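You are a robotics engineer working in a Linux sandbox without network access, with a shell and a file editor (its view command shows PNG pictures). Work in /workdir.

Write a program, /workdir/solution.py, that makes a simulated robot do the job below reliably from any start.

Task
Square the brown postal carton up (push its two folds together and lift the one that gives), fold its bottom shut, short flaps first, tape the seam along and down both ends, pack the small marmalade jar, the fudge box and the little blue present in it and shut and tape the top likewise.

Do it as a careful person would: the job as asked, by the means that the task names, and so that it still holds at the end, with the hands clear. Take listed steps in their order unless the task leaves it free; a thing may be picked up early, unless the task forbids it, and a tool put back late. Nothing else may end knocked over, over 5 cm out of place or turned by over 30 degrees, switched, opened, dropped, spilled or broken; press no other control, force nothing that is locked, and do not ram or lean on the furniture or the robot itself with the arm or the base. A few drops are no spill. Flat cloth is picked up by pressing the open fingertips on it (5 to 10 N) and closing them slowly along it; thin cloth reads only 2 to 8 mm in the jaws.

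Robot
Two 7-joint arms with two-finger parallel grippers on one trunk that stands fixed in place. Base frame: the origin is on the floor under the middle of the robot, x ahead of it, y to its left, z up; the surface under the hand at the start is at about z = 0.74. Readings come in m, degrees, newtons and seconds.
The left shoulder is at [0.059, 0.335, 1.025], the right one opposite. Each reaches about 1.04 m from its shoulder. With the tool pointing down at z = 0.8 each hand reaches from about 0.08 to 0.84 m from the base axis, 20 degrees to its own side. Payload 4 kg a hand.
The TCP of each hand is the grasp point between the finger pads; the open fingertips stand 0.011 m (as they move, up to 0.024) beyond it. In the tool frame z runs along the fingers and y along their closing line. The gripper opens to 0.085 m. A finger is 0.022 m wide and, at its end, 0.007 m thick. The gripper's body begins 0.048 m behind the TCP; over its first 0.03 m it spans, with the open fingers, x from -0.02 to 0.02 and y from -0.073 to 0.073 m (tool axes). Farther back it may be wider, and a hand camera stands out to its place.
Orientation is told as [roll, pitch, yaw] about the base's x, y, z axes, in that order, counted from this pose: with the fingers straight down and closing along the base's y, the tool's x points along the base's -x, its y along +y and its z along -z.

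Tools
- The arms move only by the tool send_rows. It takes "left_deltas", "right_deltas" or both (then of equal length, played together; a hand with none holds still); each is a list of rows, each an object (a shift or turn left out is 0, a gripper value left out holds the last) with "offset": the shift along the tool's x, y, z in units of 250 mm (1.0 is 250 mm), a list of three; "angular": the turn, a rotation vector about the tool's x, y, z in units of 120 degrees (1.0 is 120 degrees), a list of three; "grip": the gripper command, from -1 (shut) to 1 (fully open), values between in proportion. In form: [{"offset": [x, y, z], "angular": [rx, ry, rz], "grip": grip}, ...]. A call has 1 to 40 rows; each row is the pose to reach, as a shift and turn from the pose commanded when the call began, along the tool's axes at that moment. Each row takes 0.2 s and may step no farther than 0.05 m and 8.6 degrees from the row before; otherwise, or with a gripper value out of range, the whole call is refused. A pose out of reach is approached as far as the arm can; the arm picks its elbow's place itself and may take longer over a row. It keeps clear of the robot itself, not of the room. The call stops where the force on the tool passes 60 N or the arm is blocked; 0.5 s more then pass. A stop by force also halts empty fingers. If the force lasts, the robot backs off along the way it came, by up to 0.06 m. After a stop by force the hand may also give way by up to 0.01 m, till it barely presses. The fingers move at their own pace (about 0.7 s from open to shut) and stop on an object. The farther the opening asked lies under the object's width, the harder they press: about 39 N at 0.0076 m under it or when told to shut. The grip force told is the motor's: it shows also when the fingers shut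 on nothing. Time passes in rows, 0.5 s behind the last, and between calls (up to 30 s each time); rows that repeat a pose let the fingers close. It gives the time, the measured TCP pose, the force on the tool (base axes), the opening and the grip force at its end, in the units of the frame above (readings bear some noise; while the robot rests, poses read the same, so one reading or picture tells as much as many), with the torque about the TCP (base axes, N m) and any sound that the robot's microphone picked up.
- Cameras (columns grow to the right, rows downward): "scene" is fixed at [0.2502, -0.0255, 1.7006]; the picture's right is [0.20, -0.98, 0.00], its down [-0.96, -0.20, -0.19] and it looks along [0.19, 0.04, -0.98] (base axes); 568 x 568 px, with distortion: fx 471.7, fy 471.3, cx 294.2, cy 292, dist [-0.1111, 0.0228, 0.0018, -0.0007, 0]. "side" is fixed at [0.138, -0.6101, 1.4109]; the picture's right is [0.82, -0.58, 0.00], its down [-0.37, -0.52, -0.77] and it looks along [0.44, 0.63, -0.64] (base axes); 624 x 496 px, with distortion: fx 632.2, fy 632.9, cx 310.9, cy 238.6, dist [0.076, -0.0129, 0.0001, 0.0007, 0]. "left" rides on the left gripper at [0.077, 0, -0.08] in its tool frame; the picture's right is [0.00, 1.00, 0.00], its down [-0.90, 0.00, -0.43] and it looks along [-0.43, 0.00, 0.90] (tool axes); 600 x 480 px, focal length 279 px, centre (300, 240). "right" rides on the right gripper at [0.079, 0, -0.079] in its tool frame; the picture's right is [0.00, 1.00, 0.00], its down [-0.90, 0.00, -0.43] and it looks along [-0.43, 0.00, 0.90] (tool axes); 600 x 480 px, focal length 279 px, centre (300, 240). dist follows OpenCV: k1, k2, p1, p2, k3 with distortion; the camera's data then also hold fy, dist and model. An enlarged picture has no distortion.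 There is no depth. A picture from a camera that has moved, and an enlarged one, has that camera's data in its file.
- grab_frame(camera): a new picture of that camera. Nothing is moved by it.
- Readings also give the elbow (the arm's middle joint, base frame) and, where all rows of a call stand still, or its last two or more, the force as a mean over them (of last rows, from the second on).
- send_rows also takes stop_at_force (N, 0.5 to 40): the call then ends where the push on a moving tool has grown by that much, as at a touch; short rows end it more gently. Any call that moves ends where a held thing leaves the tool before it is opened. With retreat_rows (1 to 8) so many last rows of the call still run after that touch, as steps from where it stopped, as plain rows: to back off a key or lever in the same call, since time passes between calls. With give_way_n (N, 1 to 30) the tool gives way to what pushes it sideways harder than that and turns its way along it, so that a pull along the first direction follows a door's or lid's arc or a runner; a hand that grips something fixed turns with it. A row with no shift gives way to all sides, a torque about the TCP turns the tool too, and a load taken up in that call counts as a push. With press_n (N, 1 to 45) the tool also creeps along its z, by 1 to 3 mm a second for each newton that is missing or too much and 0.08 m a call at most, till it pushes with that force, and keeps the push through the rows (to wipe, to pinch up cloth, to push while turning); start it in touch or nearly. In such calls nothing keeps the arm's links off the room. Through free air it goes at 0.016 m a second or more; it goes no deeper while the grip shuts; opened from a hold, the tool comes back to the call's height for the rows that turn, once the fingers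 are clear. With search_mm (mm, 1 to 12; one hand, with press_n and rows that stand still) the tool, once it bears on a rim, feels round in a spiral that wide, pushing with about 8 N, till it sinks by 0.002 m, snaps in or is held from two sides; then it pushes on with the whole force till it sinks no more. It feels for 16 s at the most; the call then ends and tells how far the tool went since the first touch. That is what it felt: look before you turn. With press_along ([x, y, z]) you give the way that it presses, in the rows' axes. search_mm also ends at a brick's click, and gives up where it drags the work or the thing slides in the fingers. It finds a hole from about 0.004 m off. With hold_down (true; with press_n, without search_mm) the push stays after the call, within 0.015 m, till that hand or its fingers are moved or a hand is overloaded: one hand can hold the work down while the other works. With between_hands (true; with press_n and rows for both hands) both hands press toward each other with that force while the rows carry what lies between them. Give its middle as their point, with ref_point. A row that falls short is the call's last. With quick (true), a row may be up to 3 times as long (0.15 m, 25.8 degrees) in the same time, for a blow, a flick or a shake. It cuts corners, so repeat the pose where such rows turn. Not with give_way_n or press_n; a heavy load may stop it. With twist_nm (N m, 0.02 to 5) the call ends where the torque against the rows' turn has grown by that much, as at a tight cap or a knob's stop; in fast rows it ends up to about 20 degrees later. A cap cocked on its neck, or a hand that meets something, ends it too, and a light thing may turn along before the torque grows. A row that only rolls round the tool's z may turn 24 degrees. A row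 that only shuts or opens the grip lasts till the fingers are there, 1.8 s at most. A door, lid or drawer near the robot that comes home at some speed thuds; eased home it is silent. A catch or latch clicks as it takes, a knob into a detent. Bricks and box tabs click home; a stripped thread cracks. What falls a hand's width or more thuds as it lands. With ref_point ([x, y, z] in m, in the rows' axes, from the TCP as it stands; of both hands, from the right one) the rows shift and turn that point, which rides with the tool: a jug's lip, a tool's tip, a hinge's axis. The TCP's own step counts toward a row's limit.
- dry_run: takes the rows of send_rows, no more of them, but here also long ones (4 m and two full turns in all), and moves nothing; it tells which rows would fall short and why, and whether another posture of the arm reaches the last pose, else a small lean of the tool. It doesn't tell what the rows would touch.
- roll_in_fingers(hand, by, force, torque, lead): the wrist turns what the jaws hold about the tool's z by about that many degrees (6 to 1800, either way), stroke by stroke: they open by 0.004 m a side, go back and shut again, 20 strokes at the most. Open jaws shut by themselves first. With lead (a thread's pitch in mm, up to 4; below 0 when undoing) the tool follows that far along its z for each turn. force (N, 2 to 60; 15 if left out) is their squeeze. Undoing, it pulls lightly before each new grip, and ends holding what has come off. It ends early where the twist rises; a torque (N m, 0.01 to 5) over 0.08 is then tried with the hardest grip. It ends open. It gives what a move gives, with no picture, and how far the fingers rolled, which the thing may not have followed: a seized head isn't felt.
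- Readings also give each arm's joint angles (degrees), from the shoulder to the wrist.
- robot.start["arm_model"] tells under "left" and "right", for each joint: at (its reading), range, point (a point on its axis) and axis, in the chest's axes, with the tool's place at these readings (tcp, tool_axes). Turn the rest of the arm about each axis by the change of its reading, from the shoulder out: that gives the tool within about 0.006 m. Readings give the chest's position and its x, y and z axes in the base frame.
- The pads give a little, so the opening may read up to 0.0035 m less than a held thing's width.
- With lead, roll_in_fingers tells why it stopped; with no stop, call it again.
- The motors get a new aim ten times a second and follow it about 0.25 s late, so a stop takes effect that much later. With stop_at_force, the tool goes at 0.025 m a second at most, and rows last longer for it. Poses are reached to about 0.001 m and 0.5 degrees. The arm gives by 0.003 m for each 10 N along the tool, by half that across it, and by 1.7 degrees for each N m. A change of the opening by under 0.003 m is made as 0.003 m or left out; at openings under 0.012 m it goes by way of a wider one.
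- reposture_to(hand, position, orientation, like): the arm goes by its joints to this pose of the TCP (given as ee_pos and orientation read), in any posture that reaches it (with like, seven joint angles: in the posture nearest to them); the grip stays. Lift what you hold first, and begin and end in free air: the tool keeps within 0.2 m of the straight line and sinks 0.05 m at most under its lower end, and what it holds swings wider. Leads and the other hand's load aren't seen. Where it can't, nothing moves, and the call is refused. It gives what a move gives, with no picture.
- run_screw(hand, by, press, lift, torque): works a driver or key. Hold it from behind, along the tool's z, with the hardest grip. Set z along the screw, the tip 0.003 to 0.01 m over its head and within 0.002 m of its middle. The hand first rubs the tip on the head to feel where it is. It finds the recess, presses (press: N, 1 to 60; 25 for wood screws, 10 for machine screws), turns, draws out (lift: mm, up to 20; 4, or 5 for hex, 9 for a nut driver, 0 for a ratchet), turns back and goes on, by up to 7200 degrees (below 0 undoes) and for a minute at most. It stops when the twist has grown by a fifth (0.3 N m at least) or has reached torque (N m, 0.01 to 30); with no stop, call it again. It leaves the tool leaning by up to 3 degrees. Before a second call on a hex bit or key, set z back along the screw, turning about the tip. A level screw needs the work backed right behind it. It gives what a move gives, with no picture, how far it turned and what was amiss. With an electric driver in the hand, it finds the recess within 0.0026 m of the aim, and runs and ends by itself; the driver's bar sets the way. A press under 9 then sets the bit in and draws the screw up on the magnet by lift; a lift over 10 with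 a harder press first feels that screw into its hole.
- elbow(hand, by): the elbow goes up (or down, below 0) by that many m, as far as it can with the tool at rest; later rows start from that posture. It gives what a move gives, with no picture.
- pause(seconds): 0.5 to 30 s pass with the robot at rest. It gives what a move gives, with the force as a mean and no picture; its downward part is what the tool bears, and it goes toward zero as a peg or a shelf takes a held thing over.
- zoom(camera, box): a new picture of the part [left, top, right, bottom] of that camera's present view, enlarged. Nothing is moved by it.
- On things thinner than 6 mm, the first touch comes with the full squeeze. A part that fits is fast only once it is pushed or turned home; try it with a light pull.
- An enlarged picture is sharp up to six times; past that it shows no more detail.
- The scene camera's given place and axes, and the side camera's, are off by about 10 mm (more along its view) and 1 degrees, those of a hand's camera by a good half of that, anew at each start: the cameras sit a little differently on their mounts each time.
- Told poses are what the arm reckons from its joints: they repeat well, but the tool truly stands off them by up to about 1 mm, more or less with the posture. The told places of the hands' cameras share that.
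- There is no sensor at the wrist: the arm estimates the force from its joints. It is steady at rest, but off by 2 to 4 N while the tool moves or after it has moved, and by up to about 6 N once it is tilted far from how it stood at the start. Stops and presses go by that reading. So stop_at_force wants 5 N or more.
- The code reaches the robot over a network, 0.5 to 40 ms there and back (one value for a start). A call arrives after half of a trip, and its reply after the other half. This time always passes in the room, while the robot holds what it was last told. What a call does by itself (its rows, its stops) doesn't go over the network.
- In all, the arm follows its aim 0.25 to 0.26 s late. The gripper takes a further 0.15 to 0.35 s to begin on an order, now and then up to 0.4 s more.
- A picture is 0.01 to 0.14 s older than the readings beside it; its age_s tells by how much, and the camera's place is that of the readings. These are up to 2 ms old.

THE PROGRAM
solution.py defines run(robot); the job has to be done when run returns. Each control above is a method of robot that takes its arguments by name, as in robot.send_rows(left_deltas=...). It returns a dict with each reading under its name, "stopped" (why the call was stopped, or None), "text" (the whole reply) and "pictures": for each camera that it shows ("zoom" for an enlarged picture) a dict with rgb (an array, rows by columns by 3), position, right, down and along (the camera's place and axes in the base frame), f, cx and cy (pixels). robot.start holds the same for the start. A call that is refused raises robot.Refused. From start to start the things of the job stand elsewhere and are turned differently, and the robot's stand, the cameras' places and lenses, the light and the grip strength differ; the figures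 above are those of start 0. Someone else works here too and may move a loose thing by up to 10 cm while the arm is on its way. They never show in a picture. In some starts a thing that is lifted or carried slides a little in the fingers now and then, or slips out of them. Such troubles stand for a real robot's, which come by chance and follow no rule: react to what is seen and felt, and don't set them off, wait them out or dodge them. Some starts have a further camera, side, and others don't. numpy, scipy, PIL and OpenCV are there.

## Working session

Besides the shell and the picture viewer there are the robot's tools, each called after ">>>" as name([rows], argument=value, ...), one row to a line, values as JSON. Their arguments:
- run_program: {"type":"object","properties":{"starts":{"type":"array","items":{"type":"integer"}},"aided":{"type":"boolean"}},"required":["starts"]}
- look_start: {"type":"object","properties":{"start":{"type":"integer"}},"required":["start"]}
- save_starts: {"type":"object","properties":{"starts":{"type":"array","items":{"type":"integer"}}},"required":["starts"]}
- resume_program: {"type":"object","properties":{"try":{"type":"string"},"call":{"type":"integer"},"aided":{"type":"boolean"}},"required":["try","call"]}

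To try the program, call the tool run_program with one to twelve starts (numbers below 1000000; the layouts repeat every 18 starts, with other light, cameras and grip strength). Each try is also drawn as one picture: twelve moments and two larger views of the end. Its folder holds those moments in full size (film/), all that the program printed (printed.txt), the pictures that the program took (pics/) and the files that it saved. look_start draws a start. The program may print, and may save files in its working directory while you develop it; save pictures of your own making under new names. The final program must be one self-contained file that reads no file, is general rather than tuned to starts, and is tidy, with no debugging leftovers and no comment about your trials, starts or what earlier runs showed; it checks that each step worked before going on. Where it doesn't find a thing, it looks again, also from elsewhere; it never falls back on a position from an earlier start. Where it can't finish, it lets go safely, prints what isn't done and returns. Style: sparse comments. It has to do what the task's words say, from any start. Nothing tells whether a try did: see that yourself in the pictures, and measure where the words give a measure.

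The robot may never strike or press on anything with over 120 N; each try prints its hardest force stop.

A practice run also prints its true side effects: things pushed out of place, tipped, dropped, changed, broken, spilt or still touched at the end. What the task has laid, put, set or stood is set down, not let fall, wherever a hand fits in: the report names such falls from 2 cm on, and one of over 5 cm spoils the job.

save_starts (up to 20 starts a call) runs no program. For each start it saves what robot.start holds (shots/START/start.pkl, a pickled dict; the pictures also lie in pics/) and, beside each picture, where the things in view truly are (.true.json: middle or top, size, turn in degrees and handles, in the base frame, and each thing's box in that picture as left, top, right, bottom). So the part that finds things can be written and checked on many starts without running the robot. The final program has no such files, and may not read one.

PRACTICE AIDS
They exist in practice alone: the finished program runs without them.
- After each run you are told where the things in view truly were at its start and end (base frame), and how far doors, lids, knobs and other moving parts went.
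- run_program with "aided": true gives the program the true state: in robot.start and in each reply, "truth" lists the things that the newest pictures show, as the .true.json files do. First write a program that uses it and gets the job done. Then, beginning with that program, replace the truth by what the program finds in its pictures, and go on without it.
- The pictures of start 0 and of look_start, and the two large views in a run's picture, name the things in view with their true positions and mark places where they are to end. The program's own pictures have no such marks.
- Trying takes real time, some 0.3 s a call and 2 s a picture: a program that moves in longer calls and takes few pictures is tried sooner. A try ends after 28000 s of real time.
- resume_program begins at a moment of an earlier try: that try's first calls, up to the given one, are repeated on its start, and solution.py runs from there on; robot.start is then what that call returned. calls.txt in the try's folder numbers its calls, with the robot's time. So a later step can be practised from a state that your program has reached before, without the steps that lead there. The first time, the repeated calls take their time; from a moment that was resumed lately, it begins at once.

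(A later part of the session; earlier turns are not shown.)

View /workdir/v/a.jpg

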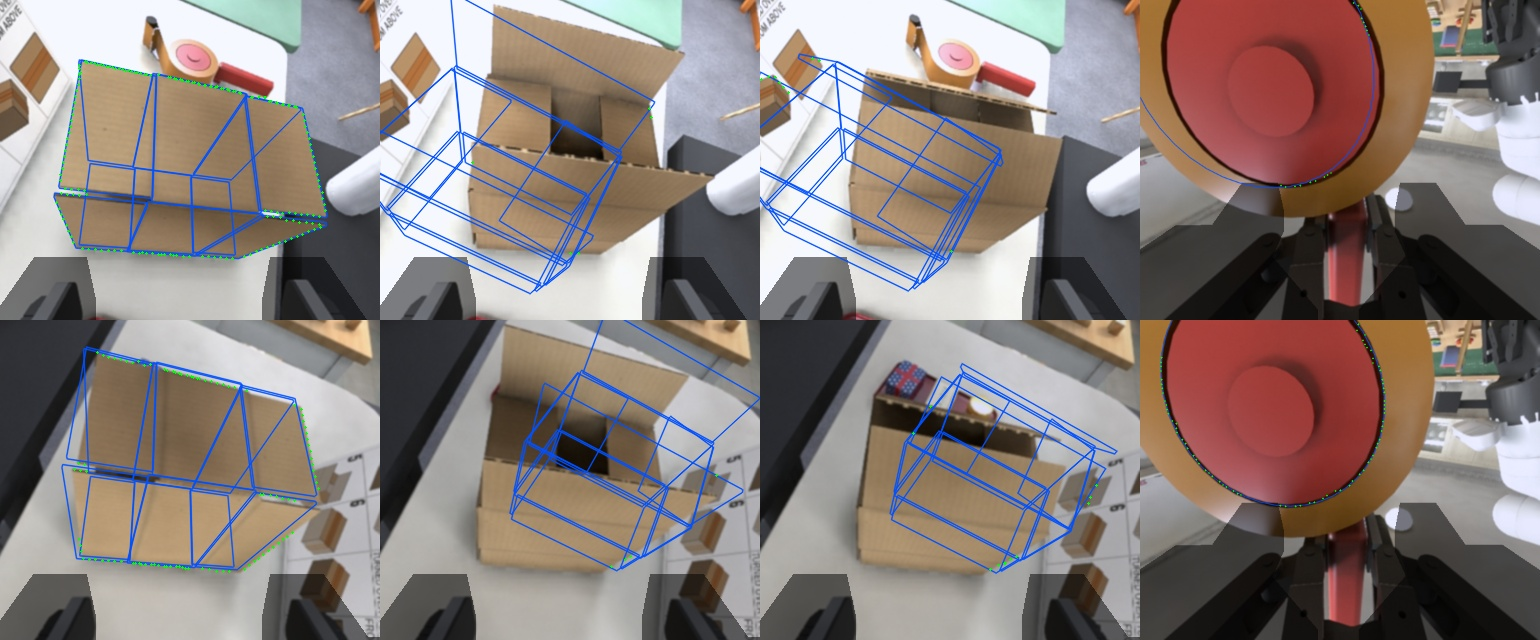

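```bash
cd /workdir && ls && cat go.sh show.sh && wc -l src/*.py && cat src/base.py
```

```text
go.sh
lay.py
mont.py
pics
rect.py
runs
shots
show.sh
solution.py
src
start0
t1.py
t2.py
tl.py
tv.py
v
# go.sh [state.pkl|-] [number of steps]
python3 - "$@" <<'P'
import sys,base64
a=sys.argv[1:]+['-','99'][len(sys.argv)-1:]
open('src/x1.py','w').write('STATE=%r\nUPTO=%s\n'%(base64.b64encode(open(a[0],'rb').read()) if a[0]!='-' else None,a[1]))
P
cat src/base.py src/see.py src/job.py src/dev.py src/x1.py > solution.py
# show.sh cols width pattern
rm -f v/a.jpg; d=$(ls -d runs/* | tail -1); echo $d; cat $d/log.txt; tail -3 $d/printed.txt; tail -1 $d/calls.txt
[ -n "$3" ] && python3 mont.py v/a.jpg $1 $2 $(eval ls $d/$3) 2>&1 | tail -1
true
  303 src/base.py
   90 src/dev.py
  531 src/job.py
  243 src/job_v1.py
   33 src/old13.py
   35 src/old25.py
   33 src/old30.py
  205 src/see.py
    2 src/x1.py
 1475 total
import re

import cv2
import numpy as np
from scipy.optimize import least_squares
from scipy.spatial.transform import Rotation as Rot

X, Y, Z = np.eye(3)
DOWN = np.diag([-1.0, 1.0, -1.0])
HANDS = ("left", "right")
SIDE = {"left": 1, "right": -1}
OPEN = 0.085

# The carton's inner length and width, wall height, flap length and board thickness.
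LENGTH, WIDTH, HEIGHT, FLAP, BOARD = 0.21, 0.15, 0.111, 0.0755, 0.0035


class Trouble(Exception):
    pass


def vec(*a):
    return np.array(a, float)


def unit(v):
    return np.asarray(v, float) / np.linalg.norm(v)


def sin(deg):
    return np.sin(np.radians(deg))


def cos(deg):
    return np.cos(np.radians(deg))


def turn(axis, deg):
    return Rot.from_rotvec(unit(axis) * np.radians(deg)).as_matrix()


def pose(p=(0, 0, 0), R=np.eye(3)):
    T = np.eye(4)
    T[:3, :3], T[:3, 3] = R, p
    return T


def flat(x, y, z, yaw):
    return pose((x, y, z), turn(Z, yaw))


def yaw_of(T):
    return np.degrees(np.arctan2(T[1, 0], T[0, 0]))


def wrap(deg, period=360):
    return (deg + period / 2) % period - period / 2


def inv(T):
    return np.linalg.inv(T)


def apply(T, P):
    return np.asarray(P, float) @ T[:3, :3].T + T[:3, 3]


def shifted(T, d):
    return pose(T[:3, 3] + d, T[:3, :3])


def about(point, axis, deg):
    R = turn(axis, deg)
    return pose(point - R @ point, R)


def blend(A, B, t):
    w = Rot.from_matrix(B[:3, :3] @ A[:3, :3].T).as_rotvec()
    return pose(A[:3, 3] + t * (B[:3, 3] - A[:3, 3]), Rot.from_rotvec(w * t).as_matrix() @ A[:3, :3])


def gap(A, B):
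    return (np.linalg.norm(A[:3, 3] - B[:3, 3]),
            np.degrees(Rot.from_matrix(B[:3, :3] @ A[:3, :3].T).magnitude()))


def axes(z, x):
    z = unit(z)
    x = unit(x - z * (x @ z))
    return np.c_[x, np.cross(z, x), z]


def tip_length(opening):
    return np.sqrt(0.0575 ** 2 - (opening / 2 - 0.0057) ** 2) - 0.033


def tip_at(point, R, opening, edge=0):
    """The TCP pose that puts the fingertips' middle (or their edge at tool x = edge * 11 mm) at the point."""
    return pose(np.asarray(point, float) - R @ vec(0.011 * edge, 0, tip_length(opening)), R)


def inward(hand, tilt, camera):
    """Fingers down and tilted toward the other hand, with the camera on the outer (1) or inner (-1) side."""
    s = SIDE[hand]
    return turn(X, -s * tilt) @ axes(-Z, s * camera * Y)


def both(make):
    return {h: make(h, SIDE[h]) for h in HANDS}


def chain(keys):
    keys = list(keys)
    return {h: [k[h] for k in keys] for h in keys[0]}


class Arm:
    """Kinematics of one arm, to foresee which poses and wrist turns are within its joints' ranges."""

    def __init__(self, start, hand):
        model = start["arm_model"][hand]
        chest = pose(start["chest position"], np.array(start["chest axes"]).T)
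        self.at, self.range = np.array(model["at"]), np.array(model["range"])
        self.points = apply(chest, model["point"])
        self.axes = np.array([unit(a) for a in model["axis"]]) @ chest[:3, :3].T
        self.tool = chest @ pose(model["tcp"], axes(model["tool_axes"][2], np.array(model["tool_axes"][0])))
        self.shoulder = self.points[1]
        self.wrist = apply(inv(self.tool), self.points[5])

    def forward(self, q):
        T, points, axes_ = np.eye(4), [], []
        turns = Rot.from_rotvec(self.axes * np.radians(q - self.at)[:, None]).as_matrix()
        for p, a, R in zip(self.points, self.axes, turns):
            points.append(apply(T, p))
            axes_.append(T[:3, :3] @ a)
            T = T @ pose(p - R @ p, R)
        T = T @ self.tool
        return T, np.r_[np.cross(axes_, T[:3, 3] - points).T, 0.3 * np.array(axes_).T]

    def follow(self, q, path, elbow=None):
        """The joint angles along a path of close poses, the third tending to the elbow's, and the worst miss."""
        q, out, miss = np.array(q, float), [], 0.0
        for goal in path:
            for i in range(5):
                T, J = self.forward(q)
                e = np.r_[goal[:3, 3] - T[:3, 3], 0.3 * Rot.from_matrix(goal[:3, :3] @ T[:3, :3].T).as_rotvec()]
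                drift = np.radians(np.clip((elbow or 0) - q[2], -5, 5)) * np.eye(7)[2] * (i < 2 and elbow is not None)
                q = q + np.degrees(drift + J.T @ np.linalg.solve(J @ J.T + 3e-4 * np.eye(6), e - J @ drift))
            miss = max(miss, np.linalg.norm(e))
            out.append(q)
        return np.array(out), miss

    def posture(self, T, elbow):
        q = vec(0, 25, 0, 90, 0, 65, 0)
        return wrap(self.follow(q, sweep(self.forward(q)[0], T) + [T] * 15, elbow)[0][-1])

    def margin(self, q):
        return np.min(np.minimum(q - self.range[:, 0], self.range[:, 1] - q))

    def within_reach(self, T):
        """The pose, shifted level toward or away from the shoulder as far as the arm needs."""
        d = apply(T, self.wrist) - self.shoulder
        r = np.hypot(d[0], d[1])
        near, far = (np.sqrt(max(k ** 2 - d[2] ** 2, 0.03)) for k in (0.27, 0.71))
        return shifted(T, vec(d[0], d[1], 0) * (np.clip(r, near, far) / r - 1))


def reading(reply, hand):
    R = Rot.from_euler("xyz", reply[hand + "_orientation"], degrees=True).as_matrix() @ DOWN
    return pose(reply[hand + "_ee_pos"], R)


def sweep(A, B, extra=0):
    """Poses from A to B that swing the fingers the short way and roll by so many extra degrees."""
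    swings = [Rot.align_vectors([T[:3, 2]], [-Z])[0] for T in (A, B)]
    r0, r1 = (yaw_of(s.as_matrix().T @ T[:3, :3] @ DOWN) for s, T in zip(swings, (A, B)))
    s0, s1 = (s.as_rotvec() for s in swings)
    roll = wrap(r1 - r0) + extra
    n = int(max(np.hypot(roll, np.degrees(np.linalg.norm(s1 - s0))) / 7, gap(A, B)[0] / 0.04)) + 1
    return [pose(A[:3, 3] + t * (B[:3, 3] - A[:3, 3]),
                 Rot.from_rotvec(s0 + t * (s1 - s0)).as_matrix() @ turn(Z, r0 + t * roll) @ DOWN)
            for t in np.linspace(0, 1, n + 1)[1:]]


class Bot:
    def __init__(self, robot):
        self.robot = robot
        self.last = robot.start
        self.cmd = {h: self.measured(h) for h in HANDS}
        self.holding = {h: None for h in HANDS}
        self.heard = ""
        self.arms = {h: Arm(robot.start, h) for h in HANDS}

    def measured(self, h):
        return reading(self.last, h)

    def force(self, h):
        return np.array(self.last[h + "_wrist_force"])

    def opening(self, h):
        return self.last[h + "_opening"]

    def tip(self, h, edge=0):
        return apply(self.measured(h), (0.011 * edge, 0, tip_length(self.opening(h))))

    def rows(self, h, path, grip=None):
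        back = inv(self.cmd[h])
        out = []
        for T in path:
            D = back @ T
            row = {"offset": (D[:3, 3] / 0.25).tolist(),
                   "angular": (np.degrees(Rot.from_matrix(D[:3, :3]).as_rotvec()) / 120).tolist()}
            if grip is not None:
                row["grip"] = float(np.clip(grip / OPEN * 2 - 1, -1, 1))
            out.append(row)
        return out

    def subdivide(self, ways, step, deg):
        paths = {h: [] for h in ways}
        at = dict(self.cmd)
        for goals in zip(*ways.values()):
            gaps = [gap(at[h], T) for h, T in zip(ways, goals)]
            n = max(1, int(np.ceil(max(max(d / step, a / deg) for d, a in gaps) - 1e-6)))
            for h, T in zip(ways, goals):
                paths[h] += [blend(at[h], T, (i + 1) / n) for i in range(n)]
                at[h] = T
        return paths

    def move(self, ways, step=0.04, deg=8.0, grip=None, **options):
        """Takes each hand through its poses, in step with the other. Returns why it was stopped, if it was."""
        ways = {h: [w] if isinstance(w, np.ndarray) else list(w) for h, w in ways.items()}
        misses = 0
        for _ in range(60):
            paths = self.subdivide(ways, step, deg)
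            total = len(next(iter(paths.values())))
            n = 1
            while n < min(total, 40) and all(gap(self.cmd[h], paths[h][n])[1] < 170 for h in ways):
                n += 1
            self.last = self.robot.send_rows(
                **{h + "_deltas": self.rows(h, paths[h][:n], grip) for h in ways}, **options)
            self.heard += self.last.get("heard", "") + " "
            short = next((self.last[key] for key in self.last if "out of reach" in key), None)
            why = self.last["stopped"]
            for h in ways:
                self.cmd[h] = self.measured(h) if why or short else paths[h][n - 1]
            if why:
                if "left the tool" not in why or any(self.holding[h] and h + " hand" in why for h in HANDS):
                    return why
                row = re.search(r"row (\d+)", why)
                n = min(int(row.group(1)), n) - 1 if row else n - 1
            elif short:
                n = int(re.search(r"row (\d+)", short).group(1))
                misses += 1
                if n == total or misses > 3:
                    raise Trouble("a pose is out of reach: " + short)
            elif n == total:
                return None
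            ways = {h: paths[h][n:] for h in ways}
        return "the move was interrupted again and again"

    def go(self, ways, step=0.04, **options):
        why = self.move(ways, step, **options)
        if why:
            raise Trouble(why)

    def grip(self, hands, opening):
        return self.move({h: [self.cmd[h]] * 2 for h in hands}, grip=opening)

    def route(self, h, goal, height):
        """Up to the height, across and down, with the wrist rolling the way that it can. Also how well it fits."""
        arm = self.arms[h]
        a, b = (arm.within_reach(shifted(T, Z * (height - T[2, 3]))) if height > T[2, 3] else T
                for T in (self.cmd[h], goal))
        best = None
        for extra in (0, 360, -360):
            parts = [sweep(self.cmd[h], a), sweep(a, b, extra), sweep(b, goal)]
            parts[1][:-1] = map(arm.within_reach, parts[1][:-1])
            q, miss = arm.follow(self.last[h + "_joint angles"], sum(parts, []))
            fit = min(arm.margin(q[-1]), arm.margin(q) + 10) - 1000 * miss
            if best is None or fit > best[0]:
                best = fit, parts
            if abs(q[-1, 6]) < 180:
                break
        return best

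    def travel(self, goals, height=0.0, grip=None):
        routes = {h: self.route(h, T, height)[1] for h, T in goals.items()}
        ways = {h: [] for h in goals}
        for k in range(3):
            n = max(len(parts[k]) for parts in routes.values())
            for h, parts in routes.items():
                ways[h] += [parts[k][int(np.ceil((i + 1) * len(parts[k]) / n)) - 1] for i in range(n)]
        self.go(ways, 0.048, deg=8.5, grip=grip)

    def pause(self, seconds):
        self.last = self.robot.pause(seconds=seconds)

    def reposture(self, h, T, elbow):
        self.last = self.robot.reposture_to(
            hand=h, position=T[:3, 3].tolist(), like=self.arms[h].posture(T, elbow).tolist(),
            orientation=Rot.from_matrix(T[:3, :3] @ turn(Y, 1e-3) @ DOWN).as_euler("xyz", degrees=True).tolist())
        self.cmd[h] = self.measured(h) if self.last["stopped"] else T
        return self.last["stopped"]
```

```bash
cd /workdir && cat src/see.py src/dev.py src/x1.py
```

```text
def ramp(a, low, high):
    return np.clip((a - low) / (high - low), 0, 1).astype(np.float32)


def sample(image, uv):
    return cv2.remap(image, uv.astype(np.float32), None, cv2.INTER_LINEAR)


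def corners(*ranges):
    return np.array(np.meshgrid(*ranges, indexing="ij"), float).reshape(len(ranges), -1).T


def grid(half, step):
    g = np.arange(-round(half / step), round(half / step) + 1) * step
    return np.dstack(np.meshgrid(g, g, [0.0], indexing="ij"))


class Camera:
    """A hand's camera: its colour cast, taken from the table, and how it sits off its told place."""

    def __init__(self, picture):
        px = cv2.GaussianBlur(picture["rgb"].astype(np.float32), (0, 0), 1)[:300].reshape(-1, 3)
        px = px[px.min(1) >= np.percentile(px.min(1), 60)]
        px = px[px.max(1) <= max(245, np.percentile(px.max(1), 10))]
        self.white = np.median(px / px.mean(1, keepdims=True), 0)
        self.offset = np.eye(4)


class View:
    def __init__(self, reply, hand, camera):
        p = reply["pictures"][hand]
        self.camera = camera
        self.told = pose(p["position"], np.c_[p["right"], p["down"], p["along"]])
        self.f, self.middle = p["f"], vec(p["cx"], p["cy"])
        raw = cv2.GaussianBlur(p["rgb"].astype(np.float32), (0, 0), 0.7)
        self.rgb = raw / camera.white
        r, g, b = cv2.split(self.rgb)
        light = r + g + b + 30
        red, yellow = (r - g) / light, (g - b) / light
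        around = cv2.morphologyEx(light, cv2.MORPH_CLOSE, np.ones((5, 5), np.uint8))
        gold = ramp(yellow - np.maximum(red, 0), 0.03, 0.07)
        pale = ramp(np.hypot(red, yellow), 0.06, 0.04) * ramp(light / np.percentile(light, 90), 0.35, 0.45)
        glare = ramp(raw[..., 1], 235, 250)
        self.maps = {"brown": ramp(np.minimum(red, yellow), 0.022, 0.045) * ramp(np.maximum(red, yellow), 0.13, 0.11),
                     "red": ramp(red - np.maximum(2 * yellow, 0), 0.035, 0.07), "blue": ramp(-yellow, 0.045, 0.08),
                     "tape": ramp(np.minimum(red, yellow), 0.08, 0.1), "gold": gold, "lid": np.maximum(gold, glare),
                     "pale": np.maximum(pale, glare), "line": ramp(1 - light / around, 0.04, 0.14)}
        self.clear = np.ones(light.shape, np.float32)
        w = reply[hand + "_opening"] / 2
        for s in (1, -1):
            for part in (corners((-0.011, 0.011), (s * w, s * (w + 0.009)), (tip_length(2 * w), -0.03)),
                         np.r_[corners((-0.016, 0.016), (s * w, s * (w + 0.02)), [-0.025]),
                               corners((-0.02, 0.02), (0, s * 0.073), [-0.062])]):
                hull = cv2.convexHull(self.project(apply(reading(reply, hand), part)).astype(np.int32))
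                cv2.fillConvexPoly(self.clear, hull, 0)
        self.clear = cv2.erode(self.clear, np.ones((31, 31), np.uint8))

    def frame(self):
        return self.told @ self.camera.offset

    def project(self, P):
        Q = apply(inv(self.frame()), P)
        return self.f * Q[..., :2] / np.maximum(Q[..., 2:], 0.01) + self.middle

    def outline(self, parts, colour, reach):
        """Points on the convex parts' joint outline (as weights of corners), its normals, and the edge found there."""
        uv = self.project(parts).astype(np.float32)
        filled = np.zeros(self.clear.shape, np.float32)
        weights, normals, eye = [], [], np.eye(uv.size // 2).reshape(*uv.shape[:2], -1)
        for k, points in enumerate(uv):
            hull = cv2.convexHull(points, returnPoints=False).ravel()
            cv2.fillConvexPoly(filled, (16 * points[hull]).astype(np.int32), 1, shift=4)
            for i, j in zip(hull, np.roll(hull, -1)):
                d = points[j] - points[i]
                for t in np.linspace(0, 1, int(min(np.hypot(*d) / 6, 60)) + 1)[1:-1]:
                    weights.append((1 - t) * eye[k, i] + t * eye[k, j])
                    normals.append(unit((d[1], -d[0])))
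        weights, normals = np.array(weights), np.array(normals)
        at = weights @ uv.reshape(-1, 2)
        steps = np.arange(-reach - 4, reach + 5)
        lines = at[:, None] + steps[:, None] * normals[:, None]
        keep = (sample(filled, lines)[:, reach + 6] < 0.5) & (sample(self.clear, lines).min(1) > 0.5)
        rise = cv2.filter2D(sample(self.maps[colour], lines), -1, vec(1, 1, 1, 0, -1, -1, -1)[None] / 3)
        best = np.argmax((rise - 0.2 * abs(steps) / reach)[:, 4:-4], 1) - reach
        slope = np.linalg.norm(np.gradient(sample(self.rgb, lines), axis=1), axis=2) ** 4 + 1e-6
        slope *= abs(steps - best[:, None]) <= 3
        found = at + (slope @ steps / slope.sum(1))[:, None] * normals
        seen = keep & (rise[:, 4:-4].max(1) > 0.4)
        return weights[seen], normals[seen], found[seen], keep.sum()


def carton_boards(shear, upper, lower):
    """The corners of the twelve boards about the middle; upper and lower are the (long, short) flaps' angles."""
    a, b = LENGTH / 2 * X, WIDTH / 2 * vec(sin(shear), cos(shear), 0)
    ring, boards = [-a - b, a - b, a + b, b - a], []
    for k in range(4):
        p, q = ring[k], ring[(k + 1) % 4]
        along, half, height = unit(q - p), np.linalg.norm(q - p) / 2, HEIGHT / 2 - k % 2 * BOARD
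        wall = pose((p + q) / 2, axes(Z, along)) @ pose(-BOARD / 2 * Y)
        boards.append(apply(wall, corners((-half, half), (-BOARD / 2, BOARD / 2), (-height, height))))
        for s, angles in ((1, upper), (-1, lower)):
            flap = corners((BOARD - half, half - BOARD), (-BOARD / 2, BOARD / 2), (0, s * FLAP))
            boards.append(apply(wall @ pose(s * height * Z, turn(X, -s * angles[k % 2])), flap))
    return np.array(boards)


def carton_at(F, lying, shear, long, short, lower):
    """The carton's boards resting on the level frame, with the upper (or near) flaps at the long and short angles."""
    roll = -90 if shear > 80 else shear
    boards = carton_boards(shear, (long, short), (lower, lower))
    if lying:
        boards = boards @ (turn(Y, -90) @ turn(Z, roll)).T
    return apply(F, boards - Z * boards[..., 2].min())


def fit_outline(views, colour, model, guess, spread, reaches=(20, 10, 5, 3)):
    """Fits the model's numbers to the views. Also returns the share of its outline that lies on the colour's edge."""
    x = np.zeros(len(guess))
    for reach in reaches:
        edges = [v.outline(model(guess + x * spread), colour, reach) for v in views]

        def misses(x):
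            P = model(guess + x * spread).reshape(-1, 3)
            return np.concatenate([np.sum((v.project(w @ P) - found) * n, 1) for v, (w, n, found, _) in zip(views, edges)])

        def costs(x):
            e = misses(x) / (reach / 4)
            return np.r_[np.sign(e) * np.sqrt(np.log1p(e * e)), x]

        x = least_squares(costs, x, max_nfev=8).x
    return guess + x * spread, np.sum(abs(misses(x)) < 2) / max(sum(e[3] for e in edges), 40)


def search_carton(views, F, shape):
    """The frame around F at which most of the carton is seen brown."""
    boards = carton_at(np.eye(4), **shape).reshape(-1, 3)
    inner = boards.mean(0) + 0.88 * (boards - boards.mean(0))
    shifts = np.arange(-0.14, 0.141, 0.01)
    frames = [F @ flat(x, y, 0, yaw) for x, y, yaw in corners(shifts, shifts, range(-42, 43, 6))]
    P = np.array([apply(T, inner) for T in frames])
    brown = sum(sample(0.6 + v.clear * (v.maps["brown"] - 0.6), v.project(P)).mean(1) for v in views)
    return frames[brown.argmax()]


def from_above(views, colour, middle, half, step):
    """A colour's map on the level plane through the middle, by preference from the steepest view."""
    P = grid(half, step) + middle
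    total = weight = 0
    for v in views:
        uv, d = v.project(P), v.frame()[:3, 3] - P
        w = sample(v.clear, uv) * (d[..., 2] / np.linalg.norm(d, axis=2)) ** 8
        total, weight = total + w * sample(v.maps[colour], uv), weight + w
    return (total / (weight + 1e-9)).astype(np.float32)


def oblong(P, x, y):
    return np.maximum(abs(P[..., 0]) - x, abs(P[..., 1]) - y)


def disc(P, r):
    return np.hypot(P[..., 0], P[..., 1]) - r


# How things look from above: their radius, the turn that repeats them, and (colour, height, shape) patches.
LOOKS = {
    "carton": (0.25, 180, [("brown", 0.008, lambda P: oblong(P, 0.131, 0.178))]),
    "gun": (0.16, 360, [("red", 0.054, lambda P: disc(P - (0.059, 0.025, 0), 0.036)),
                        ("line", 0.054, lambda P: abs(disc(P - (0.059, 0.025, 0), 0.037)) - 0.001),
                        ("red", 0.045, lambda P: oblong(P - (-0.063, 0, 0), 0.064, 0.011))]),
    "jar": (0.04, 1, [("lid", 0.06, lambda P: disc(P, 0.026)),
                      ("gold", 0.06, lambda P: abs(disc(P, 0.014)) - 0.012)]),
    "fudge box": (0.065, 180, [("pale", 0.036, lambda P: oblong(P, 0.045, 0.024)),
                               ("line", 0.036, lambda P: abs(oblong(P, 0.041, 0.02)) - 0.001)]),
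    "present": (0.065, 180, [("blue", 0.039, lambda P: oblong(abs(P) - (0.0245, 0.015, 0), 0.018, 0.011))]),
}
FOUND = 0.33


def match(views, name, middle, span, step, yaws):
    """The level frame within span of the middle at which the thing's looks fit best, and how well."""
    radius, _, patches = LOOKS[name]
    scores, spot = 0, grid(radius, step)
    for colour, height, shape in patches:
        image = from_above(views, colour, middle + height * Z, radius + span, step)
        layers = []
        for yaw in yaws:
            d = shape(spot @ turn(Z, yaw))
            inside = ramp(d, step / 2, -step / 2)
            beside = ramp(d, 0.004 + 2 * step, 0.004) - inside
            layers.append(cv2.matchTemplate(image, inside / inside.sum() - beside / beside.sum(), cv2.TM_CCORR))
        scores = scores + np.array(layers) / len(patches)
    peak = np.unravel_index(scores.argmax(), scores.shape)
    near = np.argwhere(scores > scores.max() - 0.015)
    k, i, j = near[abs(near - peak).max(1) <= 6].mean(0)
    x, y = middle[:2] + (vec(i, j) - (scores.shape[1] - 1) / 2) * step
    return flat(x, y, middle[2], np.interp(k, range(len(yaws)), yaws)), scores.max()


def find(views, name, middle, span):
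    radius, period, _ = LOOKS[name]
    step = 0.005 if name == "carton" else 0.002
    T, _ = match(views, name, middle, span, step, np.arange(-period / 2, period / 2, 4))
    return match(views, name, T[:3, 3], 4 * step, step / 2, yaw_of(T) + np.arange(-5, 6))

import pickle
_LOG=open('log.txt','w')
def log(*a):
    _LOG.write(' '.join(str(np.round(x,4).tolist()) if isinstance(x,(np.ndarray,float)) else str(x) for x in a)+'\n'); _LOG.flush()
def save(name,r):
    p=next(iter(r['pictures'].values()))
    cv2.imwrite(name+'.png',p['rgb'][...,::-1])
    pickle.dump(dict(p,truth=r.get('truth')),open(name+'.pkl','wb'))
def tr(r):
    return {t['name'].replace('brown postal carton','c').strip():t for t in r.get('truth',[])}
def extra(r):
    s=''
    for k in r:
        if not any(w in k for w in ('ee_pos','orientation','force','torque','opening','joint','elbow','chest','truth','pictures','text','clock','stopped','arm_model')): s+=' !%s:%s'%(k,r[k])
    if r['stopped']: s+=' STOP '+r['stopped'][11:75]
    return s
class Spy:
    def __init__(s,robot): s.r=robot; s.start=robot.start; s.Refused=robot.Refused; s.n=0; s.last=robot.start; s.truths=[]
    def __getattr__(s,k):
        def f(**kw):
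            r=getattr(s.r,k)(**kw); s.n+=1
            if k not in('grab_frame','zoom','dry_run') and extra(r): log('   #%d'%s.n,extra(r)); open('texts.txt','a').write(r['text'][:600]+'\n\n')
            if 'left_opening' in r: s.last=r
            if k=='grab_frame':
                s.truths.append(tr(r))
                c=kw['camera']; p=r['pictures'][c]; cv2.imwrite('g%03d_%s.png'%(s.n,c),p['rgb'][...,::-1])
                pickle.dump(dict({**s.last,**r},pictures={c:{a:b for a,b in p.items() if a!='rgb'}}),open('g%03d_%s.pkl'%(s.n,c),'wb'))
            return r
        return f
def state(b,tag=''):
    r=b.last; T=tr(r)
    s='#%d %s'%(getattr(b.robot,'n',0),tag)
    if 'c' in T: s+=' C%s y%s t%s'%(T['c']['centre'],T['c'].get('yaw'),T['c'].get('tilt'))
    s+=' '+' '.join('%s=%d'%(''.join(w[0] for w in n.split()[1:]),round(t['now'])) for n,t in sorted(T.items()) if 'now' in t and abs(t['now'])>2.5 and abs(t['now']-90)>1.5 and n not in('c left wall','c right wall'))
    s+=' FL%s FR%s'%(np.round(r['left_wrist_force']).astype(int).tolist(),np.round(r['right_wrist_force']).astype(int).tolist())
    if 'red tape gun' in T and b.opening('right')<0.03 and b.opening('right')>0.015: s+=' g%s'%(apply(inv(b.measured('right')),T['red tape gun']['centre'])*1000).round().astype(int).tolist()
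    log(s)
def joints(b): log('   q',*[np.round(b.last[h+'_joint angles']).astype(int).tolist() for h in HANDS])
def snap(b,name,cams=('side',)):
    for c in cams:
        r=b.robot.grab_frame(camera=c); save(name+'_'+c,r)
        if 'truth' in r: b.last['truth']=r['truth']
def gun(b,tag=''):
    r=b.last; T=tr(r); g=T.get('red tape gun',{})
    s='#%d %s gun %s y%s t%s FR%s TR%s op%.4f q%s'%(getattr(b.robot,'n',0),tag,g.get('centre'),g.get('yaw'),g.get('tilt'),r['right_wrist_force'],r['right_torque'],r['right_opening'],np.round(r['right_joint angles']).astype(int).tolist())
    if g: s+=' inhand %s'%apply(inv(b.measured('right')),g['centre']).round(3).tolist()
    s+=' '.join(str(T[n]) for n in T if 'tape' in n and 'gun' not in n)
    log(s)
def zoom(b,name,P,w=220,cam='side'):
    if not hasattr(b,'cam'): b.cam=b.robot.grab_frame(camera=cam)['pictures'][cam]
    p=b.cam
    d=np.asarray(P)-p['position']; u,v=p['f']*(d@p['right'])/(d@p['along'])+p['cx'],p['f']*(d@p['down'])/(d@p['along'])+p['cy']
    r=b.robot.zoom(camera=cam,box=[int(u-w/2),int(v-w/2),int(u+w/2),int(v+w/2)]); save(name,r)

QUIET=[False]
def dbg(j,tag,*a):
    if QUIET[0]: return
    b=j.bot; state(b,str(tag)+' '+' '.join(str(np.round(x,4).tolist()) for x in a))
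    m=[(h,np.round(b.last[h+'_joint angles']).astype(int).tolist()) for h in HANDS if b.arms[h].margin(np.array(b.last[h+'_joint angles']))<12]
    if m: log('   near limit',m)

def seen_truth(j):
    T={}
    for t in j.bot.robot.truths[-2:]: T.update(t)
    return T
def fitted(j,p,share):
    T=seen_truth(j); s=''
    if 'c' in T and 'c back wall' in T:
        m=(np.array(T['c']['centre'])+T['c back wall']['centre'])/2
        s='err %s yaw %s shear %.0f'%(((p[:2]-m[:2])*1000).round(1),T['c']['yaw'],T['c back wall']['now']-90)
        s+=' '+' '.join('%s=%d'%(''.join(w[0] for w in n.split()[1:]),round(t['now'])) for n,t in sorted(T.items()) if 'flap' in n and abs(t['now'])>2.5 and abs(t['now']-90)>1.5)
    log('  #%d fit'%j.bot.robot.n,p[:2].round(3),p[2:].round(1),'%.2f'%share,s)
def spotted(j,name,F,score,ease):
    t=[v for k,v in seen_truth(j).items() if name in k and 'tray' not in k]; s=''
    if t:
        D=inv(flat(*t[0]['centre'],t[0]['yaw'])@pose((-.023,-.017,0) if name=='gun' else (0,0,0)))@F
        s='err %s %.0f'%((D[:2,3]*1000).round(1),wrap(yaw_of(D),LOOKS[name][1]))
    log('  #%d spot'%j.bot.robot.n,name,F[:2,3].round(3),'%.0f score %.2f ease %.0f'%(yaw_of(F),score,ease),s)
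def mark(j,name):
    log('==',name,'#%d'%j.bot.robot.n,j.bot.last['clock'])
    d={k:v for k,v in j.__dict__.items() if k not in('bot','cameras')}; d['cams']={h:c.__dict__ for h,c in j.cameras.items()}
    pickle.dump((name,d),open('state%d.pkl'%j.bot.robot.n,'wb'))
def resumed(j,steps):
    if not STATE: return steps[:UPTO]
    import base64
    name,d=pickle.loads(base64.b64decode(STATE))
    for h,c in d.pop('cams').items(): j.cameras[h].__dict__.update(c)
    j.__dict__.update(d)
    return steps[[n for n,_ in steps].index(name):][:UPTO]
STATE=None
UPTO=99
```

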